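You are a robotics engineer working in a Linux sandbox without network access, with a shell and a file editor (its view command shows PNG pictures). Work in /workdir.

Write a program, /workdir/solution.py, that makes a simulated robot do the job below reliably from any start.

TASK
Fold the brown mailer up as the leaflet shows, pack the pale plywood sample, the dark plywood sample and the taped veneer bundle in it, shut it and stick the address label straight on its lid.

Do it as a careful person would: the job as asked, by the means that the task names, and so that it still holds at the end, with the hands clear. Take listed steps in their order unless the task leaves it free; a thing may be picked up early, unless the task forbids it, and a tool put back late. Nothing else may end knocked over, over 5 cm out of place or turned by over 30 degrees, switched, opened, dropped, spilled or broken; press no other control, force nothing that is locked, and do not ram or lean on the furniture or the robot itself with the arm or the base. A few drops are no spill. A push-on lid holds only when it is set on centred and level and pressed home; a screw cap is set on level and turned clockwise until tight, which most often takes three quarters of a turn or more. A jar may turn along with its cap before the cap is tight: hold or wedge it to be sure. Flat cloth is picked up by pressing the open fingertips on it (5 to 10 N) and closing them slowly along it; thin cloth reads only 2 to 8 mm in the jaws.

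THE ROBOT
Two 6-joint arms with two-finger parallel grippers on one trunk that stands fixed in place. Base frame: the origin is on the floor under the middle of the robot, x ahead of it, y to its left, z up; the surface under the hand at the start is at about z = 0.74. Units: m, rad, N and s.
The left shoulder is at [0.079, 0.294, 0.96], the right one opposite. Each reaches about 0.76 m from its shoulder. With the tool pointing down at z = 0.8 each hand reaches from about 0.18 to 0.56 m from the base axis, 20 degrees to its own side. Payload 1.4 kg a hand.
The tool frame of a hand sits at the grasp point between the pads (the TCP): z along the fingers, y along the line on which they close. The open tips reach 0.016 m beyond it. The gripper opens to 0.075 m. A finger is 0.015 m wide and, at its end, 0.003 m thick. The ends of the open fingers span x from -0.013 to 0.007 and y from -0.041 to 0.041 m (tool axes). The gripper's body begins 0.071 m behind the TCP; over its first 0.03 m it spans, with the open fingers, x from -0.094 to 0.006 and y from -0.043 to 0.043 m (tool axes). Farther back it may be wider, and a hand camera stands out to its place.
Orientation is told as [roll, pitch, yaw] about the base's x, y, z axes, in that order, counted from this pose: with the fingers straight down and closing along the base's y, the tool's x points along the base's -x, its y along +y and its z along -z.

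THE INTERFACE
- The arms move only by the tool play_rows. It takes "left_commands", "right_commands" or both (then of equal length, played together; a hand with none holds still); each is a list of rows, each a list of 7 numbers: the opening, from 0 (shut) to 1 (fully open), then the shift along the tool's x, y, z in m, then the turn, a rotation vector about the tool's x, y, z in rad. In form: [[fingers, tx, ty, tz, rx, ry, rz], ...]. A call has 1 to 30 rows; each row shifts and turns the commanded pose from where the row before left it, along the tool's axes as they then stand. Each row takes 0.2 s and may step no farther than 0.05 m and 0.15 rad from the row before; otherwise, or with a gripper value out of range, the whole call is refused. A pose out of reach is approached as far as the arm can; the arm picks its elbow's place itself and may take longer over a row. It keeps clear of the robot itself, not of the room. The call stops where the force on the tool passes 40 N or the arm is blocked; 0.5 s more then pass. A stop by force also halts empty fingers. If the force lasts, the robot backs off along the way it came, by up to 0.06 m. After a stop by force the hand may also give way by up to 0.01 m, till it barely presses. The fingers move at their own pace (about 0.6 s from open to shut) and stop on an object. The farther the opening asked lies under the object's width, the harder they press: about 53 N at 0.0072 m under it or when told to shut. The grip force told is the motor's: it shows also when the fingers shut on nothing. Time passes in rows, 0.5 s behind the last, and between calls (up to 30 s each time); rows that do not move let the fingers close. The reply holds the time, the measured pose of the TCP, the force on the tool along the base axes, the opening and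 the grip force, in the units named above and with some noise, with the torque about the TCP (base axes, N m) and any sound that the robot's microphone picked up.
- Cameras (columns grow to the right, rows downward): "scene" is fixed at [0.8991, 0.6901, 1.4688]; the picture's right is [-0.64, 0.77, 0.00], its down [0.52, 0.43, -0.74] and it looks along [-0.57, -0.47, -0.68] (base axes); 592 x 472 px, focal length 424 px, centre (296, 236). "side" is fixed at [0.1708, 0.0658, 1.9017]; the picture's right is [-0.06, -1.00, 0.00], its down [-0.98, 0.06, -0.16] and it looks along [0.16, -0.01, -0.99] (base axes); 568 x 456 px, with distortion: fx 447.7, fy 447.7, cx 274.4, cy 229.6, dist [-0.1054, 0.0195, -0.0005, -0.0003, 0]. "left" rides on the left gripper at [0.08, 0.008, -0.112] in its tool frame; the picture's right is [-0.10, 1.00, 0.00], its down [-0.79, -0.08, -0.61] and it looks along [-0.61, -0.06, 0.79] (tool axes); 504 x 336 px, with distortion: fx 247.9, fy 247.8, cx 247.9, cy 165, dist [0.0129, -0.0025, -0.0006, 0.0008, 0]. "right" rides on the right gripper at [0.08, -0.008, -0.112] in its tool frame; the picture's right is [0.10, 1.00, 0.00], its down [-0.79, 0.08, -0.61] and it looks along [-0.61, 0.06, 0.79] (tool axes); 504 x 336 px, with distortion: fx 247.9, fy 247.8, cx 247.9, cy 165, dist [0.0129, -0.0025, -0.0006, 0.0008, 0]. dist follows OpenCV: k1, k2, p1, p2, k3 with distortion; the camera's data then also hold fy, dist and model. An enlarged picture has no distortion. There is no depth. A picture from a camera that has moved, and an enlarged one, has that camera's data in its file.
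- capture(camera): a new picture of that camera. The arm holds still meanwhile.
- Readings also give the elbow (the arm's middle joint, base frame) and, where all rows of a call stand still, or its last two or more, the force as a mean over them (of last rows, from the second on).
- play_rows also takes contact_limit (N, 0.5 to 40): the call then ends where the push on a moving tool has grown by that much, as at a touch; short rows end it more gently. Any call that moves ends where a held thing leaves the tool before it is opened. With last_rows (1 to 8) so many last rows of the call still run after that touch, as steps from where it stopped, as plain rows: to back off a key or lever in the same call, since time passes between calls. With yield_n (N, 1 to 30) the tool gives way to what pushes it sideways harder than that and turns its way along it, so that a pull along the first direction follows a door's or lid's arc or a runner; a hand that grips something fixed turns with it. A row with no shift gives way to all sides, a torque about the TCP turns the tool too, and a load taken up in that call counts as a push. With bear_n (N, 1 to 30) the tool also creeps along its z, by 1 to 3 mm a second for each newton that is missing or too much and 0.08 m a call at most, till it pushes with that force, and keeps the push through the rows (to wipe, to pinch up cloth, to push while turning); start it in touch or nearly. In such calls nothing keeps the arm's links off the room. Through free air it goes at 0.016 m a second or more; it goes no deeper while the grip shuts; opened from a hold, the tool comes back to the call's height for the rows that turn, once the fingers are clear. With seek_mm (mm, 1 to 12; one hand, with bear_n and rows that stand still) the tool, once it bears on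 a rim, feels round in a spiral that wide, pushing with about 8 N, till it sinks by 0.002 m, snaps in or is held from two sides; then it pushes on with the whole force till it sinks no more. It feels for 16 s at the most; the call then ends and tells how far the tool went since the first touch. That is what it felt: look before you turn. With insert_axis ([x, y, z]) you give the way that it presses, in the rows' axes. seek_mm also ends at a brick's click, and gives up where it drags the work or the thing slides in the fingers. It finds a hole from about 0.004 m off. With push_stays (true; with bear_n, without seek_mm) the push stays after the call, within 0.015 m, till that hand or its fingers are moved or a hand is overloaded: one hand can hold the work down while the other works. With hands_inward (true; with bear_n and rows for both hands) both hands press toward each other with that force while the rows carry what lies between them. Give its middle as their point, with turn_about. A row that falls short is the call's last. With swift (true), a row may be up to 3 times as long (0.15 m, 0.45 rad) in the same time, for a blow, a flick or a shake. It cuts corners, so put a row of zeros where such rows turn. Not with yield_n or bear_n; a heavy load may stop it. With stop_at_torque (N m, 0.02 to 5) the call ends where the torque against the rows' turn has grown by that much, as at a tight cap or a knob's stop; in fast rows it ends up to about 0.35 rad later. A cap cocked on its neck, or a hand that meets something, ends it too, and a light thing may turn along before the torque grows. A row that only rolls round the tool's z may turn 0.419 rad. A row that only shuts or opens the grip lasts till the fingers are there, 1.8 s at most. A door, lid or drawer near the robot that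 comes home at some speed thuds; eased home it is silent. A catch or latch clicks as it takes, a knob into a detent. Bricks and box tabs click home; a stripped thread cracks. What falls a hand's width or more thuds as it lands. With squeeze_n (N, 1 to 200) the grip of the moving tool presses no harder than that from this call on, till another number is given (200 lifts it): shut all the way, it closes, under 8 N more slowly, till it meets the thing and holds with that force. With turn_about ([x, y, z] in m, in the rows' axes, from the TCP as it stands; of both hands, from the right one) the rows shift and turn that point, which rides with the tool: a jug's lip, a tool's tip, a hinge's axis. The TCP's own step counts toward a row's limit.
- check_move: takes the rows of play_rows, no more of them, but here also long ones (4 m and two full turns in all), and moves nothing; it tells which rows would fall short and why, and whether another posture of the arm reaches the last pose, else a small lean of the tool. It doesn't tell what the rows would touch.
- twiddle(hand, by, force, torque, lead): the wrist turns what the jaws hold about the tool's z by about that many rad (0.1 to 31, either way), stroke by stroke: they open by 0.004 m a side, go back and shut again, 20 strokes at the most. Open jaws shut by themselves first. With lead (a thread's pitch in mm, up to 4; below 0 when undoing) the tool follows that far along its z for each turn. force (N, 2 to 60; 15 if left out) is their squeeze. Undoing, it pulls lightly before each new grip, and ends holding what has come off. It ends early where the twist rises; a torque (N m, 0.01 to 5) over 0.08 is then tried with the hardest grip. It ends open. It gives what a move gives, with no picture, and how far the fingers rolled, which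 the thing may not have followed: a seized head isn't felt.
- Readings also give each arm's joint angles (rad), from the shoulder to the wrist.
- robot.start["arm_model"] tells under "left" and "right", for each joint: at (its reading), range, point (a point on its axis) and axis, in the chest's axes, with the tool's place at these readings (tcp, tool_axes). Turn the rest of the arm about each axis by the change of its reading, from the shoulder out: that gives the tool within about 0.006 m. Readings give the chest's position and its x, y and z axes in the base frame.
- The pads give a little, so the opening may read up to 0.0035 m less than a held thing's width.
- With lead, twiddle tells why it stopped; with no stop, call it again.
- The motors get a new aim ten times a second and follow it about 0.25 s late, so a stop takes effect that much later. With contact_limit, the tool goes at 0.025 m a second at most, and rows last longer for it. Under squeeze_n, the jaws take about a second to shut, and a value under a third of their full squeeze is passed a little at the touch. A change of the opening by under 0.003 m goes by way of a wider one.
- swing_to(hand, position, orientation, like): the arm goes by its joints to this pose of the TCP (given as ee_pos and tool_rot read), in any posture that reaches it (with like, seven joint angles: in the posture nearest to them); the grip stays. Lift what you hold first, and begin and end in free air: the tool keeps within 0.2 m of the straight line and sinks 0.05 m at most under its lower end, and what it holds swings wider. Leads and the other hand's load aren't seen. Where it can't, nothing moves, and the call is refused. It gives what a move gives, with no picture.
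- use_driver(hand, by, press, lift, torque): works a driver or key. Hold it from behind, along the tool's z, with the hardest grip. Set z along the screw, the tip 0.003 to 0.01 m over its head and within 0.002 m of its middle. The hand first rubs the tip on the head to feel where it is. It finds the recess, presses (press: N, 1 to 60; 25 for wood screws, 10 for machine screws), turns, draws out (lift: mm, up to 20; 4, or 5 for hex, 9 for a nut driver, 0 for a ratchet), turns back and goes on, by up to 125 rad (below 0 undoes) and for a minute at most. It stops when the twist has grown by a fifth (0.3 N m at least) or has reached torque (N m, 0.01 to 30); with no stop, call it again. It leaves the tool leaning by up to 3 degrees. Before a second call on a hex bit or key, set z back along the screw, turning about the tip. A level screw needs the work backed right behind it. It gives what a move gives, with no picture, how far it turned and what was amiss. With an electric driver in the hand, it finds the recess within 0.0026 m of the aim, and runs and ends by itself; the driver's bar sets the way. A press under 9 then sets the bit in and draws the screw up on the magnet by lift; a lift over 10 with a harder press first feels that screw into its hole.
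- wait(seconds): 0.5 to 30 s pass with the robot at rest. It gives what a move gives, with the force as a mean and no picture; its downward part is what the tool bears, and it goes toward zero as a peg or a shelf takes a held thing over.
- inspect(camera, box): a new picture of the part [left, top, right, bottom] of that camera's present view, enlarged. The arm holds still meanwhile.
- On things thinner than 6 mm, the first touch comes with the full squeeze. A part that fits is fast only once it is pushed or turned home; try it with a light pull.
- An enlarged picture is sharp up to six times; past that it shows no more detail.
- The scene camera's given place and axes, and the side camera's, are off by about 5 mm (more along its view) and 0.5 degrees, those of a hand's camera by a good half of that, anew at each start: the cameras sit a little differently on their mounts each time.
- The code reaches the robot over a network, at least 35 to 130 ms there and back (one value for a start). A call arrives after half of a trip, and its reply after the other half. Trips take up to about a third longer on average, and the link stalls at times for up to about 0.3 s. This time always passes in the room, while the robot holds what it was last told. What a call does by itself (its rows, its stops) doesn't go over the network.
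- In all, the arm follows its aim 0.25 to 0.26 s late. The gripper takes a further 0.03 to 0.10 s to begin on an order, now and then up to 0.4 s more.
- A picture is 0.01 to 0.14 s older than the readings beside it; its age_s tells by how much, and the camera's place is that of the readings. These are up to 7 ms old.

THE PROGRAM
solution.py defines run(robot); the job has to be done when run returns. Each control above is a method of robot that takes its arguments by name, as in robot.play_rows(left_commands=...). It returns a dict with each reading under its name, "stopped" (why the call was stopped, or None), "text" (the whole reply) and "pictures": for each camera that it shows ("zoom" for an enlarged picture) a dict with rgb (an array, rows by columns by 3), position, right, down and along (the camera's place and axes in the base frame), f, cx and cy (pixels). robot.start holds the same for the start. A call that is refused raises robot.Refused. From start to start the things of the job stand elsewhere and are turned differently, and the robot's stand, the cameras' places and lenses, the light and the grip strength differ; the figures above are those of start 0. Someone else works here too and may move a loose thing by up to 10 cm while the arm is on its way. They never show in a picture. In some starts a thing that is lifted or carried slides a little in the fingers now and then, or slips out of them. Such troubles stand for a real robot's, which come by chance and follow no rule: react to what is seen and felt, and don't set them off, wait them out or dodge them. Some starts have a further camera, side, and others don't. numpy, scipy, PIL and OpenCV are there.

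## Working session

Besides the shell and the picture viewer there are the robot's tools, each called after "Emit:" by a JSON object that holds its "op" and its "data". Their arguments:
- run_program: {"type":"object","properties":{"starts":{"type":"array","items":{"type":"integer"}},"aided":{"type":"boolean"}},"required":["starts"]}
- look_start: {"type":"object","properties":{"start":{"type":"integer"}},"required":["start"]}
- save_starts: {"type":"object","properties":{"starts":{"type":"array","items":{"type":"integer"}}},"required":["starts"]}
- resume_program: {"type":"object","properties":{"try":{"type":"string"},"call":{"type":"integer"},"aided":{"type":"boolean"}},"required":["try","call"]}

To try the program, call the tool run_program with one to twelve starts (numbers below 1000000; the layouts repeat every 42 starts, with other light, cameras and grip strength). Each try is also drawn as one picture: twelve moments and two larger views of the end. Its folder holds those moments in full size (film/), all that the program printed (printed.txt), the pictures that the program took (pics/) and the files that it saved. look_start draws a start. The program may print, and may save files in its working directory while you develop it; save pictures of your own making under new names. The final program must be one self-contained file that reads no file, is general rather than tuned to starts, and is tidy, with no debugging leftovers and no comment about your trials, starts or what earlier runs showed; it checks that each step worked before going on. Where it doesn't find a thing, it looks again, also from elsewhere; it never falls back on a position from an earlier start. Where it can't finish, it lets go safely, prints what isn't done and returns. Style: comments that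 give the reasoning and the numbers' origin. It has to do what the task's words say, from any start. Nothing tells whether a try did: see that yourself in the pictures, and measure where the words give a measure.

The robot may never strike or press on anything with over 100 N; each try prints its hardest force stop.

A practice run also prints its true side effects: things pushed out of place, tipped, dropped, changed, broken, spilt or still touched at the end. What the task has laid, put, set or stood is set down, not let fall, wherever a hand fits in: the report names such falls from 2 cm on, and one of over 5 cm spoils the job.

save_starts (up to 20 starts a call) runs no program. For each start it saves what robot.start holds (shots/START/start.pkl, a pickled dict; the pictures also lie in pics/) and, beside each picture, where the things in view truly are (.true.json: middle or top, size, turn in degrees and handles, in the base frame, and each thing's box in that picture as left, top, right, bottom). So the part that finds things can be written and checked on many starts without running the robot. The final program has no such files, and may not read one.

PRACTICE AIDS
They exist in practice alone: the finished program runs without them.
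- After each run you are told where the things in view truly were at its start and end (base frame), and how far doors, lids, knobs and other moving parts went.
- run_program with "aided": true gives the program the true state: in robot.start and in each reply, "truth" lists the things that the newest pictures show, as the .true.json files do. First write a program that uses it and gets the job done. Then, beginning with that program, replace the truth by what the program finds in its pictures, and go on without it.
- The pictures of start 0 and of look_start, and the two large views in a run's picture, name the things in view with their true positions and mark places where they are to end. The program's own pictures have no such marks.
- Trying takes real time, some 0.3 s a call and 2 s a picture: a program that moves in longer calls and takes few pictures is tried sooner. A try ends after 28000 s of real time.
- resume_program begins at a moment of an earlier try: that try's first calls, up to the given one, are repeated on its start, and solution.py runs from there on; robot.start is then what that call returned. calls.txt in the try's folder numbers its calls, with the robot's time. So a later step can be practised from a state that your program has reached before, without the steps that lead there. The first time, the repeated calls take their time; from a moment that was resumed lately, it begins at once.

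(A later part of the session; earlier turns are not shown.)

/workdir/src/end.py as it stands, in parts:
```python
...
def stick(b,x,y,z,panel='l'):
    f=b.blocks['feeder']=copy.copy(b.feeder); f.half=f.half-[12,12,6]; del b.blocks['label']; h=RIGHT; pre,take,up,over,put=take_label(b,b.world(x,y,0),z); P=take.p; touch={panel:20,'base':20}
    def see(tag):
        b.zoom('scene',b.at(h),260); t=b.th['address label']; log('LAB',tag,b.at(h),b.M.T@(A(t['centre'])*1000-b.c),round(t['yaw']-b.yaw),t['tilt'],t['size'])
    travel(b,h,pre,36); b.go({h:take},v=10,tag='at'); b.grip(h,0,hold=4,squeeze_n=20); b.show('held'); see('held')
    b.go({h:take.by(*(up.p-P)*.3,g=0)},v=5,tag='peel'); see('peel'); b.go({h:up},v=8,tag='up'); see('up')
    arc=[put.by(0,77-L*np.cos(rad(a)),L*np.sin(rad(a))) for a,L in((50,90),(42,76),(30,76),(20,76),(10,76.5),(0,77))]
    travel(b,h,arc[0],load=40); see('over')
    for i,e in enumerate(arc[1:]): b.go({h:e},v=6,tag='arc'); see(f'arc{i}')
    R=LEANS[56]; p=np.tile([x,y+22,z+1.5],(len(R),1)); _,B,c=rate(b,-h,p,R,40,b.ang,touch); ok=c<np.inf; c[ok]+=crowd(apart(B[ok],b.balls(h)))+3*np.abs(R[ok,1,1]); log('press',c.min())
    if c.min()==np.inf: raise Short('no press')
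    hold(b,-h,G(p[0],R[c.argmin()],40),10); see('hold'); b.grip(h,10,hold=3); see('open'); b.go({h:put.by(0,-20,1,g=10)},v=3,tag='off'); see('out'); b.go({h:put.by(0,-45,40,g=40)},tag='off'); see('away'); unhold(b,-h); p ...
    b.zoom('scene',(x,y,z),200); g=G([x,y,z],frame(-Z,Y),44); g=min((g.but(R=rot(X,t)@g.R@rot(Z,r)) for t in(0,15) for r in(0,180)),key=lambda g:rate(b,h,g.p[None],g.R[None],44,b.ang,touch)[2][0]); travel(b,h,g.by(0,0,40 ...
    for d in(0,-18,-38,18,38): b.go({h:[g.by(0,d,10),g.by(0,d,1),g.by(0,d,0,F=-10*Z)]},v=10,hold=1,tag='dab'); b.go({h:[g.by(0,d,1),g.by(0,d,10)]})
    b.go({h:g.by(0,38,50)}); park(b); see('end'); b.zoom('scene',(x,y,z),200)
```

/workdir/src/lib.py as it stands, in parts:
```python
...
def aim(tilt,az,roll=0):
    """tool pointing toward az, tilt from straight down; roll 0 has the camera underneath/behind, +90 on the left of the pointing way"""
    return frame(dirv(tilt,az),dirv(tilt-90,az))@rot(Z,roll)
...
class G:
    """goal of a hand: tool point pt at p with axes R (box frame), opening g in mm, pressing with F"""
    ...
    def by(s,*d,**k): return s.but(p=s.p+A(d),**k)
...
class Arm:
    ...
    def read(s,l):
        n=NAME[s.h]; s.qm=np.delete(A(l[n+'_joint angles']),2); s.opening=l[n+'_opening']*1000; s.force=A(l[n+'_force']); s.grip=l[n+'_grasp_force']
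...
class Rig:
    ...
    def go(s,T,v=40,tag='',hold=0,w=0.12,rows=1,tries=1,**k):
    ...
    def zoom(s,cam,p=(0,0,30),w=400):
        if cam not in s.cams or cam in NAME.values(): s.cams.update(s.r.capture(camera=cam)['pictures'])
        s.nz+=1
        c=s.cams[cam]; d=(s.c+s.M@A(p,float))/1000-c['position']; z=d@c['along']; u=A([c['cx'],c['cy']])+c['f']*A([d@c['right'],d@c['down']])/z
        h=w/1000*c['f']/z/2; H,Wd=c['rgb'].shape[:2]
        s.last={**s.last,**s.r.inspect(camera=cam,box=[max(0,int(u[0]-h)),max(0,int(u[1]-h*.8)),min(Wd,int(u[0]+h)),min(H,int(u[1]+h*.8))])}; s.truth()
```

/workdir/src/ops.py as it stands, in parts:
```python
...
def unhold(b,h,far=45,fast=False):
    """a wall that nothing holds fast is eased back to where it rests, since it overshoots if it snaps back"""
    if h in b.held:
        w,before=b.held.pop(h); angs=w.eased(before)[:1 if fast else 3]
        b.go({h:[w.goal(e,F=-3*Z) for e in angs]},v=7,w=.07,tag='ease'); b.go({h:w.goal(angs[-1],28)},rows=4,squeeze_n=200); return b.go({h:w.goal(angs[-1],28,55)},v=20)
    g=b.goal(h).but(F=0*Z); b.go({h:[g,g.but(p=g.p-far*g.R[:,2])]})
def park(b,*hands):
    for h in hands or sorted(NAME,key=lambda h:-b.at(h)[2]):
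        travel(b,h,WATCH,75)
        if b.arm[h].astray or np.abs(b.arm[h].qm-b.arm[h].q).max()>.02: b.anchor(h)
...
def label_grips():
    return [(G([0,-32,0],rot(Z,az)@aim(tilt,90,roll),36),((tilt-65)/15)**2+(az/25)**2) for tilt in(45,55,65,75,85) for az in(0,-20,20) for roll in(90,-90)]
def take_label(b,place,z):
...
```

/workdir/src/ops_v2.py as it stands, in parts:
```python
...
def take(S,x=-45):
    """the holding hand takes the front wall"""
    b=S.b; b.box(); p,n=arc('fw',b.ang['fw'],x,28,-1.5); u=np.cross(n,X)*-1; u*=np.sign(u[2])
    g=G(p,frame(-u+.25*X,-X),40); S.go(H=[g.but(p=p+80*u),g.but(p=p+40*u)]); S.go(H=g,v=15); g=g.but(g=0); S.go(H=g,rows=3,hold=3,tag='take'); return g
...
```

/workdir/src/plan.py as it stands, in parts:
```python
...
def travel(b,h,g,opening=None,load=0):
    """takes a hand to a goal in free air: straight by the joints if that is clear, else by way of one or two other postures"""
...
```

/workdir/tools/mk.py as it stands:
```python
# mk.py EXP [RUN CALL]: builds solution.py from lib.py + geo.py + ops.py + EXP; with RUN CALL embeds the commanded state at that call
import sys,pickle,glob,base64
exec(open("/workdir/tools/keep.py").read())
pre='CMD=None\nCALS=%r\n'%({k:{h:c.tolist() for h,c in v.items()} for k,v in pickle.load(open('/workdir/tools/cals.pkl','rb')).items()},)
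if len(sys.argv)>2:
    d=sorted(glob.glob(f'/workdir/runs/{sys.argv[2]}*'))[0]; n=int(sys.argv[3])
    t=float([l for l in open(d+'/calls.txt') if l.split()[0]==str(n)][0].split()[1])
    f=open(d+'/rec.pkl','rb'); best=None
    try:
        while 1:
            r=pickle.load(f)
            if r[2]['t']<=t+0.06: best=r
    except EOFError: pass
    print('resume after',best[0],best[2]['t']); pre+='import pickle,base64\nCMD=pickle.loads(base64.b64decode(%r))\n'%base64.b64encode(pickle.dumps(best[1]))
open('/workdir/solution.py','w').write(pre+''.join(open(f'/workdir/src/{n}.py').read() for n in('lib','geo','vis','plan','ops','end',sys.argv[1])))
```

```bash
cd /workdir; for s in 75 79 83; do echo == $s; grep -E "^(LAB|FAIL|label|press|   !!|held|peel)" runs/059_start$s/log.txt; done; cat tools/vz.py; ls runs/059_start79/pics | tr '\n' ' '
```

```text
== 75
label 0.4444444444444444 [-0.1  0.8 -0.6]
held 16.1 L[-190 -260 282] d[1 -1 1] F[-1 1 0] o75 R[283 350 85] d[-2 6 10] F[1 -3 2] o1 
LAB held [283.1 350.3  84.7] [281.9 384.6  83. ] 5 0 [0.066, 0.09, 0.0]
peel 17.6 R[287 341 92] d[0 4 3] F[-1 2 -1] 
LAB peel [287.4 341.5  92. ] [286.4 375.6  87. ] 5 12 [0.066, 0.09, 0.0]
LAB up [289.8 321.9 124.1] [290.1 349.2 102. ] 4 38 [0.066, 0.09, 0.0]
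LAB over [ -0.4 -12.9  76.2] [ 5.2 11.6 53. ] 1 42 [0.066, 0.09, 0.0]
LAB arc0 [ -2.6 -12.1  58.6] [ 2.6 12.8 35. ] 1 42 [0.066, 0.09, 0.0]
LAB arc1 [  0.4 -20.5  44.8] [ 7.8 10.5 27. ] 0 32 [0.066, 0.09, 0.0]
LAB arc2 [  2.2 -26.9  29.5] [ 9.2  6.7 19. ] 0 19 [0.066, 0.09, 0.0]
LAB arc3 [  1.5 -29.4  18.7] [ 8.6  5.5 14. ] 0 4 [0.066, 0.09, 0.0]
LAB arc4 [ -1.6 -30.9  14.7] [ 5.8  4.4 12. ] 0 0 [0.066, 0.09, 0.0]
press 3.151037431305309
LAB hold [ -2.2 -30.1  14.3] [ 5.8  4.4 12. ] 1 0 [0.066, 0.09, 0.0]
LAB open [ -3.  -30.4  13.6] [5.2 3.1 9. ] 1 0 [0.066, 0.09, 0.0]
LAB out [ -0.8 -50.   10.8] [5.6 2.2 5. ] 1 0 [0.066, 0.09, 0.0]
   !! right hand out of reach, approached as far as the arm can: row 1 (row 1: the arm would meet the other arm; short by 0.017 m and 0.0 rad)
FAIL short
== 79
label 1.0844444444444445 [-0.2  0.8 -0.6]
held 17.8 L[-250 -148 281] d[0 0 1] F[0 1 1] o75 R[287 173 87] d[1 6 12] F[1 -2 3] 
LAB held [286.9 172.9  87.1] [267.  203.3  87. ] 32 10 [0.066, 0.09, 0.0]
peel 19.3 R[288 160 90] d[2 0 0] F[0 2 -1] 
LAB peel [287.5 159.7  89.8] [267.3 189.3  88. ] 31 12 [0.066, 0.09, 0.0]
LAB up [292.3 143.2 124.1] [272.2 168.  105. ] 32 35 [0.066, 0.09, 0.0]
LAB over [  1.8 -11.7  74.8] [ 0.9 17.  52. ] -3 39 [0.066, 0.09, 0.0]
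LAB arc0 [ -1.9 -10.4  59. ] [-2.  19.1 36. ] -2 39 [0.066, 0.09, 0.0]
LAB arc1 [  0.4 -21.3  44. ] [ 1.6 11.9 29. ] -3 29 [0.066, 0.09, 0.0]
LAB arc2 [  1.8 -27.1  31.2] [ 3.4  7.8 23. ] -2 22 [0.066, 0.09, 0.0]
LAB arc3 [  1.8 -30.9  18.5] [ 5.3  4.7 16. ] -3 12 [0.066, 0.09, 0.0]
LAB arc4 [  1.2 -31.4  16.1] [ 5.3  4.7 15. ] -2 11 [0.066, 0.09, 0.0]
press 1.7567184269428249
LAB hold [  1.2 -31.2  16. ] [ 5.3  4.7 15. ] -2 10 [0.066, 0.09, 0.0]
LAB open [ -0.4 -30.7  14.2] [ 3.2  3.8 11. ] -2 1 [0.066, 0.09, 0.0]
LAB out [  1.7 -49.1  10.8] [3.1 1.8 5. ] -2 1 [0.066, 0.09, 0.0]
LAB away [  3.1 -76.1  47.4] [3.1 1.8 4. ] -2 0 [0.066, 0.09, 0.0]
LAB parked [ 272.6 -173.7  288.7] [3.1 1.8 4. ] -2 0 [0.066, 0.09, 0.0]
LAB end [ 273.7 -173.9  289.2] [4.1 1.8 3. ] -2 0 [0.066, 0.09, 0.0]
== 83
label 1.0844444444444445 [ 0.1  0.8 -0.6]
held 17.5 L[-293 -180 282] d[1 -1 1] F[-1 1 0] o75 R[323 164 90] d[2 8 15] F[-1 -2 2] 
LAB held [322.6 163.7  90. ] [316.1 197.1  87. ] 12 11 [0.066, 0.09, 0.0]
peel 19.0 R[323 151 92] d[0 2 2] F[-1 3 -1] 
LAB peel [322.6 150.9  91.6] [316.6 184.1  87. ] 12 11 [0.066, 0.09, 0.0]
LAB up [323.3 131.1 124.7] [314.8 160.1 104. ] 11 33 [0.066, 0.09, 0.0]
LAB over [  0.  -11.7  75.3] [-0.4 17.  50. ] -3 41 [0.066, 0.09, 0.0]
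LAB arc0 [ -1.  -11.8  57.2] [-1.3 19.1 35. ] -3 38 [0.066, 0.09, 0.0]
LAB arc1 [  2.7 -20.2  43.5] [ 4.5 13.9 28. ] -3 29 [0.066, 0.09, 0.0]
LAB arc2 [  1.  -26.5  32.4] [ 4.3  8.9 22. ] -3 21 [0.066, 0.09, 0.0]
LAB arc3 [  1.2 -31.4  19.9] [ 5.2  4.8 16. ] -3 12 [0.066, 0.09, 0.0]
LAB arc4 [  0.4 -29.8  17.9] [ 5.2  5.8 15. ] -3 11 [0.066, 0.09, 0.0]
press 2.694305012921925
LAB hold [  0.7 -29.8  17.4] [ 5.2  5.8 15. ] -3 11 [0.066, 0.09, 0.0]
LAB open [ -1.  -30.6  10.6] [3.2 4.9 9. ] -2 1 [0.066, 0.09, 0.0]
LAB out [  2.  -50.2  10.2] [3.1 3.9 5. ] -2 1 [0.066, 0.09, 0.0]
LAB away [  3.8 -77.   48.3] [3.1 3.9 5. ] -2 1 [0.066, 0.09, 0.0]
FAIL no way right [1.1 5.3] 0 157
import cv2,numpy as np,json,glob,sys
def load(f):
    c=json.load(open(f.replace('.png','.json'))); c={k:(np.array(v) if isinstance(v,list) else v) for k,v in c.items()}
    c['bgr']=cv2.imread(f); c['rgb']=c['bgr'][...,::-1]; return c
def proj(c,P):
    d=np.array(P,float)-c['position']; z=d@c['along']; x=d@c['right']/z; y=d@c['down']/z
    if 'dist' in c:
        k=c['dist']; r2=x*x+y*y; f=1+k[0]*r2+k[1]*r2*r2
        x,y=x*f+2*k[2]*x*y+k[3]*(r2+2*x*x),y*f+k[2]*(r2+2*y*y)+2*k[3]*x*y
    return np.stack([c['cx']+c['f']*x,c['cy']+c.get('fy',c['f'])*y],-1)
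def sheet(fs,out,cols=3,w=568,h=454,label=True):
    ims=[]
    for f in fs:
        i=cv2.imread(f) if isinstance(f,str) else f
        s=min(w/i.shape[1],h/i.shape[0]); i=cv2.resize(i,None,fx=s,fy=s,interpolation=cv2.INTER_CUBIC if s>1 else cv2.INTER_AREA)
        o=np.zeros((h,w,3),np.uint8); o[:i.shape[0],:i.shape[1]]=i[:h,:w]
        if label and isinstance(f,str): cv2.putText(o,f.split('/')[-1][:-4],(4,16),0,0.55,(0,255,255),2)
        ims.append(o)
    while len(ims)%cols: ims.append(np.zeros((h,w,3),np.uint8))
    cv2.imwrite(out,np.vstack([np.hstack(ims[i:i+cols]) for i in range(0,len(ims),cols)]))
if __name__=='__main__':
    # vz.py run pattern [from to] [cols] [w]
    d=sorted(glob.glob(f'/workdir/runs/{sys.argv[1]}*'))[0]
    fs=sorted(glob.glob(f'{d}/pics/*{sys.argv[2]}*.png'))
    fs=[f for f in fs if not f.split('/')[-1].startswith('000')]
    a=sys.argv[3] if len(sys.argv)>3 else ':'
    fs=eval(f'fs[{a}]') if ':' in a else [fs[int(i)] for i in a.split(',')]
    cols=int(sys.argv[4]) if len(sys.argv)>4 else 3; w=int(sys.argv[5]) if len(sys.argv)>5 else 500
    print(len(fs)); fs and sheet(fs,'/workdir/view/s.png',cols,w,int(w*0.8))
000_left.json 000_left.png 000_right.json 000_right.png 000_scene.json 000_scene.png 000_side.json 000_side.png 005_zoom.json 005_zoom.png 006_zoom.json 006_zoom.png 007_left.json 007_left.png 008_zoom.json 008_zoom.png 009_right.json 009_right.png 010_zoom.json 010_zoom.png 015_zoom.json 015_zoom.png 018_zoom.json 018_zoom.png 020_zoom.json 020_zoom.png 023_zoom.json 023_zoom.png 025_zoom.json 025_zoom.png 027_zoom.json 027_zoom.png 029_zoom.json 029_zoom.png 032_zoom.json 032_zoom.png 034_zoom.json 034_zoom.png 040_zoom.json 040_zoom.png 042_zoom.json 042_zoom.png 045_zoom.json 045_zoom.png 047_zoom.json 047_zoom.png 052_zoom.json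 052_zoom.png 053_zoom.json 053_zoom.png 071_zoom.json 071_zoom.png 072_zoom.json 072_zoom.png 
```

```bash
cd /workdir; python3 tools/vz.py 059_start79 zoom 4,5,6,7,10,12,13,15,16,18,19,20 4 380; grep -E "^(at|held)" runs/059_start*/log.txt
```

```text
12
runs/059_start75/log.txt:at 13.2 R[285 345 76] d[0 0 1] F[1 -4 1] o36 box[0 0 1]0/0 
runs/059_start75/log.txt:held 16.1 L[-190 -260 282] d[1 -1 1] F[-1 1 0] o75 R[283 350 85] d[-2 6 10] F[1 -3 2] o1 
runs/059_start79/log.txt:at 14.6 R[288 166 75] d[1 -1 0] F[0 -3 1] o36 box[0 0 1]0/0 
runs/059_start79/log.txt:held 17.8 L[-250 -148 281] d[0 0 1] F[0 1 1] o75 R[287 173 87] d[1 6 12] F[1 -2 3] 
runs/059_start83/log.txt:at 14.1 R[322 156 76] d[1 0 1] F[0 -4 1] o36 box[0 0 1]0/0 
runs/059_start83/log.txt:held 17.5 L[-293 -180 282] d[1 -1 1] F[-1 1 0] o75 R[323 164 90] d[2 8 15] F[-1 -2 2] 
```

View /workdir/view/s.png

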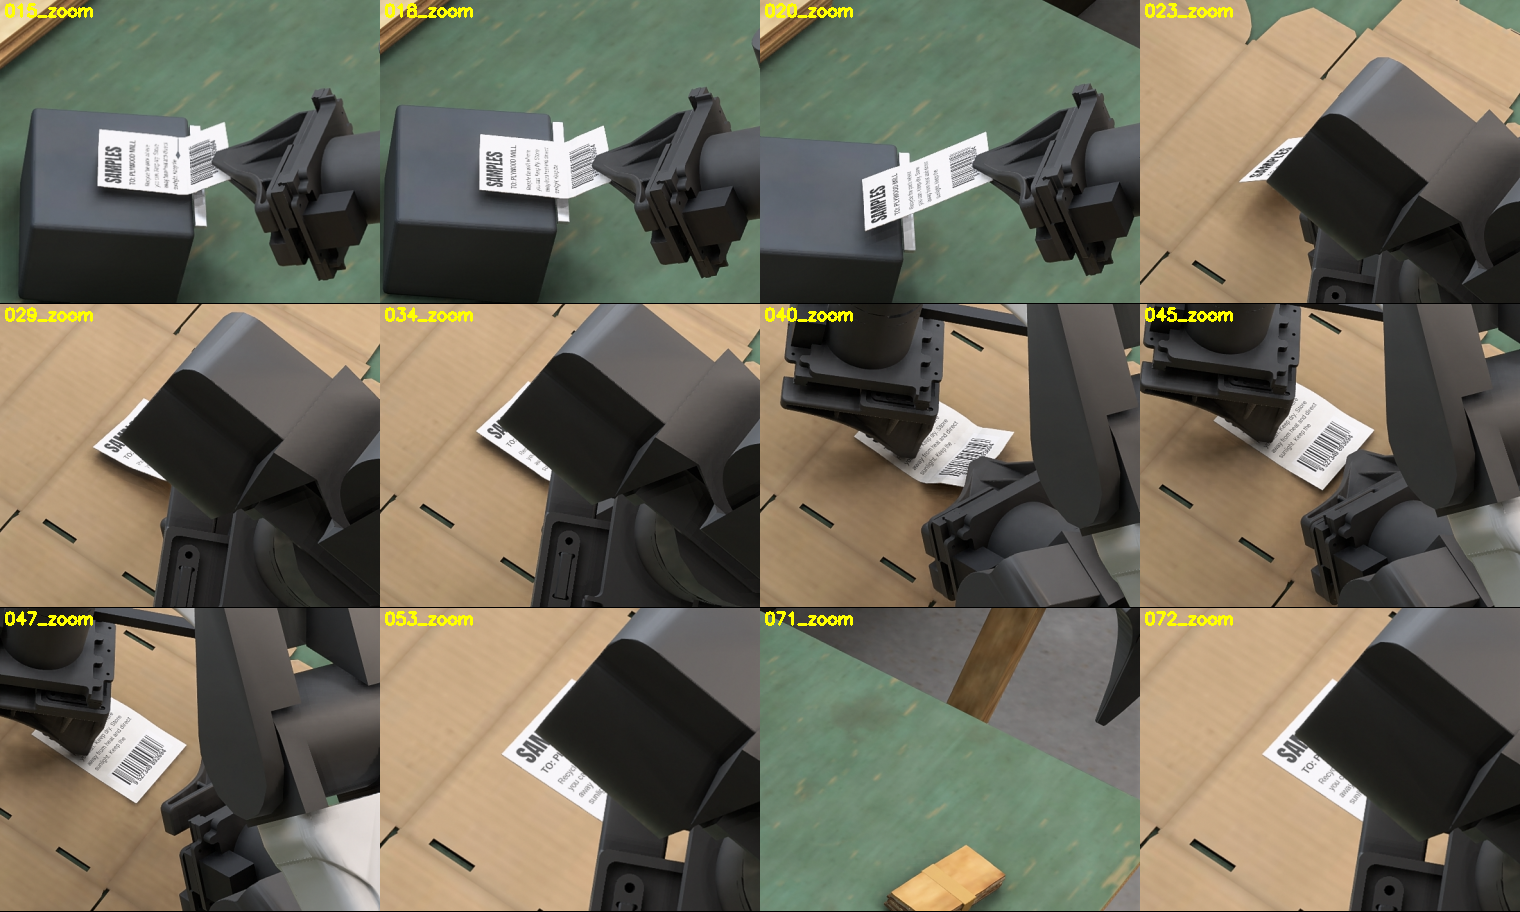

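```bash
cd /workdir; export OMP_NUM_THREADS=1; python3 - <<'E'
s=open('src/end.py').read()
s=s.replace("travel(b,h,pre,36)","travel(b,h,pre,28)").replace("for i,e in enumerate(arc[1:]): b.go({h:e},v=6,tag='arc'); see(f'arc{i}')","b.go({h:arc[1:]},v=6,tag='arc'); see('arc')")
s=s.replace("for a,L in((50,90),(42,76),(30,76),(20,76),(10,76.5),(0,77))]","for a,L in((50,92),(42,78),(30,79),(20,79),(10,79),(0,79))]")
s=s.replace("b.go({h:put.by(0,-20,1,g=10)},v=3,tag='off'); see('out'); b.go({h:put.by(0,-45,40,g=40)},tag='off'); see('away'); unhold(b,-h); park(b); see('parked')","b.go({h:[put.by(0,-24,1,g=10),put.by(0,-40,4,g=10)]},v=3,tag='off'); see('out'); unhold(b,-h); park(b,-h); b.go({h:put.by(0,-45,40,g=40)},tag='off'); see('away')")
s=s.replace("    b.zoom('scene',(x,y,z),200); g=G([x,y,z]","    g=G([x,y,z]").replace("see('held')\n    b.go({h:take.by(*(up.p-P)*.3,g=0)},v=5,tag='peel'); see('peel');","see('held')\n    b.go({h:take.by(*(up.p-P)*.3,g=0)},v=5,tag='peel');")
s=s.replace("b.go({h:g.by(0,38,50)}); park(b); see('end'); b.zoom('scene',(x,y,z),200)","b.go({h:g.by(0,38,50)}); park(b); b.zoom('right',(x,y,z),250); see('end')")
open('src/end.py','w').write(s)
s=open('src/ops.py').read()
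s=s.replace("aim(tilt,90,roll),36)","aim(tilt,90,roll),28)")
open('src/ops.py','w').write(s)
E
python3 tools/mk.py x13; python3 tools/mock.py 79
```

```text
time 67.80000000000001 cpu 1
label 1.0844444444444445 [-0.2  0.8 -0.6]
press 1.6997441798448558
```

Emit:
{"op": "run_program", "data": {"starts": [33,37,41,7,26,40], "aided": true}}

```text
start 33: the program ran to its end; ended at 384 s after 241 calls; force stops 0; side effects: none; picture: runs/060_start33/film.png
truly, at the start (base frame, m): brown mailer middle [0.448, -0.004, 0.741], turned -111.0 degrees; pale plywood sample middle [0.435, 0.232, 0.749], turned 64.0 degrees; brown mailer inside top [0.452, -0.005, 0.743], turned -111.0 degrees; dark plywood sample middle [0.637, 0.325, 0.749], turned -10.0 degrees; taped veneer bundle middle [0.499, -0.497, 0.749], turned 51.0 degrees; address label middle [0.698, -0.405, 0.815], turned -107.0 degrees; brown mailer front wall middle [0.361, 0.029, 0.741], turned to 0.0 degrees (shut 90.0, open 0.0); brown mailer left front ear middle [0.407, 0.148, 0.741], turned to -0.0 degrees (shut 90.0, open 0.0); brown mailer left outer wall middle [0.495, 0.123, 0.741], turned to 0.0 degrees (shut 90.0, open 0.0); brown mailer right front ear middle [0.317, -0.09, 0.741], turned to -0.0 degrees (shut 90.0, open 0.0); brown mailer left wall top middle [0.508, 0.155, 0.741], turned to 0.0 degrees (shut 90.0, open 0.0); brown mailer left inner wall middle [0.52, 0.188, 0.741], turned to 0.0 degrees (shut 90.0, open 0.0); brown mailer right outer wall middle [0.4, -0.13, 0.741], turned to 0.0 degrees (shut 90.0, open 0.0); brown mailer back wall middle [0.535, -0.036, 0.741], turned to -0.0 degrees (shut 90.0, open 0.0); brown mailer left back ear middle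 [0.578, 0.083, 0.741], turned to 0.0 degrees (shut 90.0, open 0.0); brown mailer right wall top middle [0.388, -0.163, 0.741], turned to 0.0 degrees (shut 90.0, open 0.0)
truly, at the end (base frame, m): brown mailer middle [0.397, 0.019, 0.747], turned -92.0 degrees; pale plywood sample middle [0.374, 0.476, 0.749], turned -180.0 degrees; brown mailer inside top [0.401, 0.019, 0.748], turned -92.0 degrees; dark plywood sample middle [0.637, 0.325, 0.749], turned -10.0 degrees; taped veneer bundle middle [0.499, -0.497, 0.749], turned 51.0 degrees; address label middle [0.698, -0.405, 0.815], turned -107.0 degrees; brown mailer left front ear middle [0.336, 0.148, 0.783], turned to -7.4 degrees (shut 90.0, open 0.0); brown mailer right front ear middle [0.328, -0.106, 0.783], turned to -7.4 degrees (shut 90.0, open 0.0); brown mailer left inner wall middle [0.403, 0.223, 0.747], turned to -0.0 degrees (shut 90.0, open 0.0); brown mailer left wall top middle [0.402, 0.189, 0.747], turned to -0.0 degrees (shut 90.0, open 0.0); brown mailer right inner wall middle [0.39, -0.185, 0.748], turned to -0.0 degrees (shut 90.0, open 0.0); brown mailer left outer wall middle [0.401, 0.154, 0.747], turned to 0.0 degrees (shut 90.0, open 0.0); brown mailer right wall top middle [0.391, -0.151, 0.748], turned to 0.4 degrees (shut 90.0, open 0.0); brown mailer right outer wall middle [0.392, -0.116, 0.748], turned to 0.3 degrees (shut 90.0, open 0.0); brown mailer front wall middle [0.336, 0.021, 0.784], turned to 84.8 degrees (shut 90.0, open 0.0); brown mailer left back ear middle [0.492, 0.143, 0.742], turned to 0.2 degrees (shut 90.0, open 0.0)
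truly, parts that move: brown mailer front wall turns from 90 (shut) to 0 (open) degrees: 0 at the start, 0 to 143.2 on the way, 84.8 at the end; brown mailer left front ear turns from 90 (shut) to 0 (open) degrees: -0 at the start, -19.2 to -0 on the way, -7.4 at the end; brown mailer left outer wall turns from 90 (shut) to 0 (open) degrees: 0 at the start, 0 to 0.5 on the way, 0 at the end; brown mailer right front ear turns from 90 (shut) to 0 (open) degrees: -0 at the start, -19.2 to 5.2 on the way, -7.4 at the end; brown mailer left wall top turns from 90 (shut) to 0 (open) degrees: 0 at the start, 0 to 0 on the way, -0 at the end; brown mailer left inner wall turns from 90 (shut) to 0 (open) degrees: 0 at the start, 0 to 0 on the way, -0 at the end; brown mailer right outer wall turns from 90 (shut) to 0 (open) degrees: 0 at the start, -0.2 to 1.3 on the way, 0.3 at the end; brown mailer back wall turns from 90 (shut) to 0 (open) degrees: -0 at the start, -5.9 to 40.5 on the way, 5.3 at the end

start 37: the program ran to its end; ended at 510 s after 353 calls; force stops 1, the hardest at 40 N; side effects: none; picture: runs/060_start37/film.png
truly, at the start (base frame, m): brown mailer middle [0.433, 0.022, 0.741], turned -87.0 degrees; pale plywood sample middle [0.467, 0.347, 0.749], turned -161.0 degrees; brown mailer inside top [0.437, 0.022, 0.743], turned -87.0 degrees; dark plywood sample middle [0.479, 0.536, 0.749], turned 110.0 degrees; taped veneer bundle middle [0.36, -0.363, 0.749], turned -102.0 degrees; address label middle [0.64, -0.236, 0.815], turned -53.0 degrees; brown mailer right inner wall middle [0.444, -0.182, 0.741], turned to 0.0 degrees (shut 90.0, open 0.0); brown mailer right wall top middle [0.442, -0.148, 0.741], turned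 to 0.0 degrees (shut 90.0, open 0.0); brown mailer left inner wall middle [0.422, 0.226, 0.741], turned to 0.0 degrees (shut 90.0, open 0.0); brown mailer right front ear middle [0.348, -0.11, 0.741], turned to -0.0 degrees (shut 90.0, open 0.0); brown mailer right outer wall middle [0.44, -0.113, 0.741], turned to 0.0 degrees (shut 90.0, open 0.0); brown mailer left wall top middle [0.424, 0.192, 0.741], turned to 0.0 degrees (shut 90.0, open 0.0)
truly, at the end (base frame, m): brown mailer middle [0.381, 0.071, 0.753], turned -78.0 degrees; pale plywood sample middle [0.385, 0.478, 0.749], turned 180.0 degrees; brown mailer inside top [0.385, 0.072, 0.754], turned -78.0 degrees; dark plywood sample middle [0.479, 0.536, 0.749], turned 110.0 degrees; taped veneer bundle middle [0.371, -0.36, 0.749], turned -96.0 degrees; address label middle [0.64, -0.236, 0.815], turned -53.0 degrees; brown mailer left front ear middle [0.295, 0.183, 0.795], turned to -0.8 degrees (shut 90.0, open 0.0); brown mailer left inner wall middle [0.337, 0.271, 0.754], turned to -0.0 degrees (shut 90.0, open 0.0); brown mailer left wall top middle [0.344, 0.237, 0.754], turned to 0.1 degrees (shut 90.0, open 0.0); brown mailer left outer wall middle [0.351, 0.203, 0.753], turned to 0.3 degrees (shut 90.0, open 0.0); brown mailer front wall middle [0.323, 0.059, 0.796], turned to 82.4 degrees (shut 90.0, open 0.0); brown mailer right front ear middle [0.35, -0.066, 0.795], turned to -1.3 degrees (shut 90.0, open 0.0); brown mailer left back ear middle [0.442, 0.215, 0.742], turned to 0.6 degrees (shut 90.0, open 0.0); brown mailer right inner wall middle [0.425, -0.128, 0.754], turned to 0.1 degrees (shut 90.0, open 0.0); brown mailer right wall top middle [0.417, -0.095, 0.754], turned to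 0.8 degrees (shut 90.0, open 0.0); brown mailer right outer wall middle [0.41, -0.061, 0.753], turned to 0.3 degrees (shut 90.0, open 0.0)
truly, parts that move: brown mailer right inner wall turns from 90 (shut) to 0 (open) degrees: 0 at the start, 0 to 6.5 on the way, 0.1 at the end; brown mailer right wall top turns from 90 (shut) to 0 (open) degrees: 0 at the start, 0 to 7.1 on the way, 0.8 at the end; brown mailer left inner wall turns from 90 (shut) to 0 (open) degrees: 0 at the start, 0 to 0 on the way, -0 at the end; brown mailer right front ear turns from 90 (shut) to 0 (open) degrees: -0 at the start, -14.6 to -0 on the way, -1.3 at the end; brown mailer right outer wall turns from 90 (shut) to 0 (open) degrees: 0 at the start, -1.6 to 2.1 on the way, 0.3 at the end; brown mailer left wall top turns from 90 (shut) to 0 (open) degrees: 0 at the start, 0 to 0.3 on the way, 0.1 at the end; brown mailer left outer wall turns from 90 (shut) to 0 (open) degrees: 0 at the start, 0 to 1 on the way, 0.3 at the end; brown mailer left front ear turns from 90 (shut) to 0 (open) degrees: -0 at the start, -1 to 2.1 on the way, -0.8 at the end

start 41: the program ran to its end; ended at 441 s after 261 calls; force stops 0; side effects: none; picture: runs/060_start41/film.png
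truly, at the start (base frame, m): brown mailer middle [0.462, -0.021, 0.741], turned -88.0 degrees; pale plywood sample middle [0.571, 0.234, 0.749], turned 124.0 degrees; brown mailer inside top [0.466, -0.02, 0.743], turned -88.0 degrees; dark plywood sample middle [0.401, 0.331, 0.749], turned 1.0 degrees; taped veneer bundle middle [0.371, -0.337, 0.749], turned 48.0 degrees; address label middle [0.66, -0.33, 0.815], turned -74.0 degrees; brown mailer left front ear middle [0.367, 0.104, 0.741], turned to -0.0 degrees (shut 90.0, open 0.0); brown mailer front wall middle [0.369, -0.023, 0.741], turned to 0.0 degrees (shut 90.0, open 0.0); brown mailer left outer wall middle [0.458, 0.114, 0.741], turned to 0.0 degrees (shut 90.0, open 0.0); brown mailer left wall top middle [0.457, 0.149, 0.741], turned to 0.0 degrees (shut 90.0, open 0.0); brown mailer left inner wall middle [0.456, 0.184, 0.741], turned to 0.0 degrees (shut 90.0, open 0.0); brown mailer right front ear middle [0.374, -0.15, 0.741], turned to -0.0 degrees (shut 90.0, open 0.0); brown mailer left back ear middle [0.55, 0.109, 0.741], turned to 0.0 degrees (shut 90.0, open 0.0); brown mailer right outer wall middle [0.466, -0.155, 0.741], turned to 0.0 degrees (shut 90.0, open 0.0); brown mailer right wall top middle [0.467, -0.19, 0.741], turned to 0.0 degrees (shut 90.0, open 0.0); brown mailer right inner wall middle [0.468, -0.225, 0.741], turned to 0.0 degrees (shut 90.0, open 0.0)
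truly, at the end (base frame, m): brown mailer middle [0.383, 0.019, 0.755], turned -91.0 degrees; pale plywood sample middle [0.381, 0.478, 0.749], turned -180.0 degrees; brown mailer inside top [0.387, 0.019, 0.755], turned -91.0 degrees; dark plywood sample middle [0.385, 0.576, 0.749], turned 0.0 degrees; taped veneer bundle middle [0.38, -0.478, 0.749], turned -1.0 degrees; address label middle [0.66, -0.33, 0.815], turned -74.0 degrees; brown mailer left front ear middle [0.327, 0.148, 0.798], turned to -4.9 degrees (shut 90.0, open 0.0); brown mailer right front ear middle [0.321, -0.107, 0.798], turned to -4.9 degrees (shut 90.0, open 0.0); brown mailer left inner wall middle [0.387, 0.223, 0.755], turned to -0.1 degrees (shut 90.0, open 0.0); brown mailer right inner wall middle [0.379, -0.185, 0.755], turned to -0.0 degrees (shut 90.0, open 0.0); brown mailer left wall top middle [0.386, 0.189, 0.755], turned to -0.1 degrees (shut 90.0, open 0.0); brown mailer right wall top middle [0.38, -0.151, 0.755], turned to 0.1 degrees (shut 90.0, open 0.0); brown mailer left outer wall middle [0.386, 0.154, 0.755], turned to 0.1 degrees (shut 90.0, open 0.0); brown mailer right outer wall middle [0.38, -0.116, 0.755], turned to 0.5 degrees (shut 90.0, open 0.0); brown mailer front wall middle [0.327, 0.02, 0.798], turned to 84.9 degrees (shut 90.0, open 0.0); brown mailer left back ear middle [0.476, 0.145, 0.742], turned to 0.1 degrees (shut 90.0, open 0.0)
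truly, parts that move: brown mailer left front ear turns from 90 (shut) to 0 (open) degrees: -0 at the start, -16.7 to -0 on the way, -4.9 at the end; brown mailer front wall turns from 90 (shut) to 0 (open) degrees: 0 at the start, 0 to 142.4 on the way, 84.9 at the end; brown mailer left outer wall turns from 90 (shut) to 0 (open) degrees: 0 at the start, -0.1 to 0.2 on the way, 0.1 at the end; brown mailer left wall top turns from 90 (shut) to 0 (open) degrees: 0 at the start, -0.1 to 0 on the way, -0.1 at the end; brown mailer left inner wall turns from 90 (shut) to 0 (open) degrees: 0 at the start, -0.1 to 0 on the way, -0.1 at the end; brown mailer right front ear turns from 90 (shut) to 0 (open) degrees: -0 at the start, -16.7 to 2.5 on the way, -4.9 at the end; brown mailer left back ear turns from 90 (shut) to 0 (open) degrees: 0 at the start, 0 to 0.2 on the way, 0.1 at the end; brown mailer right outer wall turns from 90 (shut) to 0 (open) degrees: 0 at the start, 0 to 3.1 on the way, 0.5 at the end

start 7: the program ran to its end; ended at 469 s after 282 calls; force stops 0; side effects: none; picture: runs/060_start7/film.png
truly, at the start (base frame, m): brown mailer middle [0.424, 0.028, 0.741], turned -119.0 degrees; pale plywood sample middle [0.392, 0.307, 0.749], turned -126.0 degrees; brown mailer inside top [0.427, 0.026, 0.743], turned -119.0 degrees; dark plywood sample middle [0.581, 0.372, 0.749], turned -15.0 degrees; taped veneer bundle middle [0.296, -0.358, 0.749], turned 31.0 degrees; address label middle [0.477, -0.392, 0.815], turned -64.0 degrees; brown mailer right wall top middle [0.34, -0.121, 0.741], turned to 0.0 degrees (shut 90.0, open 0.0); brown mailer right inner wall middle [0.324, -0.151, 0.741], turned to 0.0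 degrees (shut 90.0, open 0.0); brown mailer right outer wall middle [0.357, -0.09, 0.741], turned to 0.0 degrees (shut 90.0, open 0.0); brown mailer left front ear middle [0.406, 0.183, 0.741], turned to -0.0 degrees (shut 90.0, open 0.0); brown mailer right front ear middle [0.281, -0.039, 0.741], turned to -0.0 degrees (shut 90.0, open 0.0); brown mailer front wall middle [0.343, 0.073, 0.741], turned to 0.0 degrees (shut 90.0, open 0.0); brown mailer right back ear middle [0.441, -0.128, 0.741], turned to 0.0 degrees (shut 90.0, open 0.0); brown mailer left outer wall middle [0.49, 0.145, 0.741], turned to 0.0 degrees (shut 90.0, open 0.0); brown mailer left wall top middle [0.507, 0.176, 0.741], turned to 0.0 degrees (shut 90.0, open 0.0); brown mailer left inner wall middle [0.523, 0.206, 0.741], turned to 0.0 degrees (shut 90.0, open 0.0)
truly, at the end (base frame, m): brown mailer middle [0.392, 0.006, 0.751], turned -95.0 degrees; pale plywood sample middle [0.386, 0.48, 0.749], turned 180.0 degrees; brown mailer inside top [0.396, 0.005, 0.752], turned -95.0 degrees; dark plywood sample middle [0.384, 0.57, 0.749], turned -1.0 degrees; taped veneer bundle middle [0.376, -0.479, 0.749], turned -121.0 degrees; address label middle [0.477, -0.392, 0.815], turned -64.0 degrees; brown mailer left front ear middle [0.339, 0.137, 0.792], turned to -11.3 degrees (shut 90.0, open 0.0); brown mailer right front ear middle [0.319, -0.116, 0.792], turned to -11.3 degrees (shut 90.0, open 0.0); brown mailer right inner wall middle [0.376, -0.198, 0.752], turned to -0.1 degrees (shut 90.0, open 0.0); brown mailer left inner wall middle [0.409, 0.209, 0.752], turned to 0.0 degrees (shut 90.0, open 0.0); brown mailer right wall top middle [0.379, -0.164, 0.752], turned to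 0.1 degrees (shut 90.0, open 0.0); brown mailer left wall top middle [0.406, 0.175, 0.751], turned to 0.1 degrees (shut 90.0, open 0.0); brown mailer left outer wall middle [0.403, 0.14, 0.751], turned to 0.0 degrees (shut 90.0, open 0.0); brown mailer right outer wall middle [0.382, -0.129, 0.752], turned to 0.6 degrees (shut 90.0, open 0.0); brown mailer front wall middle [0.334, 0.01, 0.792], turned to 85.4 degrees (shut 90.0, open 0.0); brown mailer right back ear middle [0.47, -0.106, 0.773], turned to 79.6 degrees (shut 90.0, open 0.0)
truly, parts that move: brown mailer right wall top turns from 90 (shut) to 0 (open) degrees: 0 at the start, 0 to 0.3 on the way, 0.1 at the end; brown mailer right inner wall turns from 90 (shut) to 0 (open) degrees: 0 at the start, -0.1 to 0 on the way, -0.1 at the end; brown mailer right outer wall turns from 90 (shut) to 0 (open) degrees: 0 at the start, 0 to 1.9 on the way, 0.6 at the end; brown mailer left front ear turns from 90 (shut) to 0 (open) degrees: -0 at the start, -25.4 to 0.1 on the way, -11.3 at the end; brown mailer right front ear turns from 90 (shut) to 0 (open) degrees: -0 at the start, -25.4 to 2.2 on the way, -11.3 at the end; brown mailer front wall turns from 90 (shut) to 0 (open) degrees: 0 at the start, 0 to 145.5 on the way, 85.4 at the end; brown mailer right back ear turns from 90 (shut) to 0 (open) degrees: 0 at the start, 0 to 144.9 on the way, 79.6 at the end; brown mailer left outer wall turns from 90 (shut) to 0 (open) degrees: 0 at the start, -0.1 to 1.4 on the way, 0 at the end

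start 26: the program ran to its end; ended at 217 s after 185 calls; force stops 1, the hardest at 40 N; side effects: none; picture: runs/060_start26/film.png
truly, at the start (base frame, m): brown mailer middle [0.309, -0.035, 0.741], turned -75.0 degrees; pale plywood sample middle [0.278, 0.283, 0.749], turned 102.0 degrees; brown mailer inside top [0.312, -0.034, 0.743], turned -75.0 degrees; dark plywood sample middle [0.49, 0.361, 0.749], turned -178.0 degrees; taped veneer bundle middle [0.321, -0.379, 0.749], turned 32.0 degrees; address label middle [0.575, -0.262, 0.815], turned -92.0 degrees; brown mailer right wall top middle [0.352, -0.199, 0.741], turned to 0.0 degrees (shut 90.0, open 0.0); brown mailer right inner wall middle [0.36, -0.232, 0.741], turned to 0.0 degrees (shut 90.0, open 0.0); brown mailer left wall top middle [0.265, 0.13, 0.741], turned to 0.0 degrees (shut 90.0, open 0.0); brown mailer right outer wall middle [0.343, -0.165, 0.741], turned to 0.0 degrees (shut 90.0, open 0.0); brown mailer left outer wall middle [0.274, 0.096, 0.741], turned to 0.0 degrees (shut 90.0, open 0.0); brown mailer left inner wall middle [0.257, 0.163, 0.741], turned to 0.0 degrees (shut 90.0, open 0.0); brown mailer left back ear middle [0.365, 0.112, 0.741], turned to 0.0 degrees (shut 90.0, open 0.0); brown mailer right front ear middle [0.252, -0.181, 0.741], turned to -0.0 degrees (shut 90.0, open 0.0); brown mailer right back ear middle [0.43, -0.135, 0.741], turned to 0.0 degrees (shut 90.0, open 0.0); brown mailer left front ear middle [0.188, 0.065, 0.741], turned to -0.0 degrees (shut 90.0, open 0.0)
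truly, at the end (base frame, m): brown mailer middle [0.309, -0.036, 0.741], turned -75.0 degrees; pale plywood sample middle [0.381, 0.479, 0.749], turned -179.0 degrees; brown mailer inside top [0.313, -0.035, 0.743], turned -75.0 degrees; dark plywood sample middle [0.383, 0.576, 0.749], turned 180.0 degrees; taped veneer bundle middle [0.384, -0.48, 0.749], turned -1.0 degrees; address label middle [0.575, -0.262, 0.815], turned -92.0 degrees; brown mailer right front ear middle [0.255, -0.182, 0.755], turned to 1.2 degrees (shut 90.0, open 0.0); brown mailer right inner wall middle [0.36, -0.234, 0.742], turned to -0.0 degrees (shut 90.0, open 0.0); brown mailer right wall top middle [0.351, -0.201, 0.742], turned to 0.3 degrees (shut 90.0, open 0.0); brown mailer left inner wall middle [0.257, 0.161, 0.742], turned to -0.0 degrees (shut 90.0, open 0.0); brown mailer right outer wall middle [0.343, -0.167, 0.742], turned to 0.0 degrees (shut 90.0, open 0.0); brown mailer left wall top middle [0.266, 0.128, 0.742], turned to -0.0 degrees (shut 90.0, open 0.0); brown mailer left outer wall middle [0.275, 0.094, 0.742], turned to 0.2 degrees (shut 90.0, open 0.0); brown mailer left back ear middle [0.365, 0.11, 0.742], turned to 0.0 degrees (shut 90.0, open 0.0); brown mailer front wall middle [0.222, -0.059, 0.755], turned to 25.1 degrees (shut 90.0, open 0.0); brown mailer left front ear middle [0.191, 0.065, 0.754], turned to 0.0 degrees (shut 90.0, open 0.0)
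truly, parts that move: brown mailer right wall top turns from 90 (shut) to 0 (open) degrees: 0 at the start, 0 to 0.3 on the way, 0.3 at the end; brown mailer right inner wall turns from 90 (shut) to 0 (open) degrees: 0 at the start, 0 to 0 on the way, -0 at the end; brown mailer left wall top turns from 90 (shut) to 0 (open) degrees: 0 at the start, 0 to 0 on the way, -0 at the end; brown mailer right outer wall turns from 90 (shut) to 0 (open) degrees: 0 at the start, 0 to 0 on the way, 0 at the end; brown mailer left outer wall turns from 90 (shut) to 0 (open) degrees: 0 at the start, 0 to 0.2 on the way, 0.2 at the end; brown mailer left inner wall turns from 90 (shut) to 0 (open) degrees: 0 at the start, 0 to 0 on the way, -0 at the end; brown mailer left back ear turns from 90 (shut) to 0 (open) degrees: 0 at the start, 0 to 0 on the way, 0 at the end; brown mailer right front ear turns from 90 (shut) to 0 (open) degrees: -0 at the start, -0.1 to 2.9 on the way, 1.2 at the end

start 40: the program ran to its end; ended at 471 s after 275 calls; force stops 0; side effects: none; picture: runs/060_start40/film.png
truly, at the start (base frame, m): brown mailer middle [0.327, 0.081, 0.741], turned -78.0 degrees; pale plywood sample middle [0.358, 0.541, 0.749], turned 92.0 degrees; brown mailer inside top [0.331, 0.082, 0.743], turned -78.0 degrees; dark plywood sample middle [0.473, 0.36, 0.749], turned 101.0 degrees; taped veneer bundle middle [0.621, -0.062, 0.749], turned 174.0 degrees; address label middle [0.385, -0.252, 0.815], turned -86.0 degrees; brown mailer left wall top middle [0.291, 0.247, 0.741], turned to 0.0 degrees (shut 90.0, open 0.0); brown mailer left outer wall middle [0.298, 0.213, 0.741], turned to 0.0 degrees (shut 90.0, open 0.0); brown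 mailer left inner wall middle [0.284, 0.281, 0.741], turned to 0.0 degrees (shut 90.0, open 0.0); brown mailer left back ear middle [0.39, 0.225, 0.741], turned to 0.0 degrees (shut 90.0, open 0.0); label feeder middle [0.422, -0.249, 0.777], turned -86.0 degrees; brown mailer left front ear middle [0.21, 0.187, 0.741], turned to -0.0 degrees (shut 90.0, open 0.0); brown mailer left lid wing middle [0.484, 0.233, 0.741], turned to 0.0 degrees (shut 90.0, open 0.0); brown mailer back wall middle [0.418, 0.101, 0.741], turned to -0.0 degrees (shut 90.0, open 0.0); brown mailer front wall middle [0.236, 0.062, 0.741], turned to 0.0 degrees (shut 90.0, open 0.0); brown mailer lid middle [0.507, 0.12, 0.741], turned to -0.0 degrees (shut 90.0, open 0.0)
truly, at the end (base frame, m): brown mailer middle [0.393, 0.102, 0.756], turned -89.0 degrees; pale plywood sample middle [0.358, 0.541, 0.749], turned 92.0 degrees; brown mailer inside top [0.397, 0.102, 0.756], turned -89.0 degrees; dark plywood sample middle [0.449, 0.448, 0.749], turned -179.0 degrees; taped veneer bundle middle [0.382, -0.474, 0.749], turned 180.0 degrees; address label middle [0.385, -0.252, 0.815], turned -86.0 degrees; brown mailer left front ear middle [0.333, 0.228, 0.8], turned to -5.9 degrees (shut 90.0, open 0.0); brown mailer front wall middle [0.338, 0.101, 0.801], turned to 84.9 degrees (shut 90.0, open 0.0); label feeder middle [0.422, -0.249, 0.777], turned -86.0 degrees; brown mailer left wall top middle [0.39, 0.272, 0.757], turned to 0.0 degrees (shut 90.0, open 0.0); brown mailer left outer wall middle [0.391, 0.237, 0.756], turned to 0.7 degrees (shut 90.0, open 0.0); brown mailer left inner wall middle [0.39, 0.306, 0.757], turned to -0.0 degrees (shut 90.0, open 0.0); brown mailer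 right front ear middle [0.337, -0.027, 0.8], turned to -5.9 degrees (shut 90.0, open 0.0); brown mailer left back ear middle [0.481, 0.206, 0.769], turned to 83.4 degrees (shut 90.0, open 0.0); brown mailer right inner wall middle [0.397, -0.102, 0.757], turned to 0.2 degrees (shut 90.0, open 0.0); brown mailer right wall top middle [0.396, -0.068, 0.756], turned to 0.4 degrees (shut 90.0, open 0.0)
truly, parts that move: brown mailer left wall top turns from 90 (shut) to 0 (open) degrees: 0 at the start, 0 to 0.1 on the way, 0 at the end; brown mailer left outer wall turns from 90 (shut) to 0 (open) degrees: 0 at the start, -0.4 to 0.8 on the way, 0.7 at the end; brown mailer left inner wall turns from 90 (shut) to 0 (open) degrees: 0 at the start, 0 to 0 on the way, -0 at the end; brown mailer left back ear turns from 90 (shut) to 0 (open) degrees: 0 at the start, 0 to 146.5 on the way, 83.4 at the end; brown mailer left front ear turns from 90 (shut) to 0 (open) degrees: -0 at the start, -17.4 to -0 on the way, -5.9 at the end; brown mailer left lid wing turns from 90 (shut) to 0 (open) degrees: 0 at the start, 0 to 0.8 on the way, 0.7 at the end; brown mailer back wall turns from 90 (shut) to 0 (open) degrees: -0 at the start, -0.1 to 47.5 on the way, 13.7 at the end; brown mailer front wall turns from 90 (shut) to 0 (open) degrees: 0 at the start, 0 to 142.6 on the way, 84.9 at the end
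```

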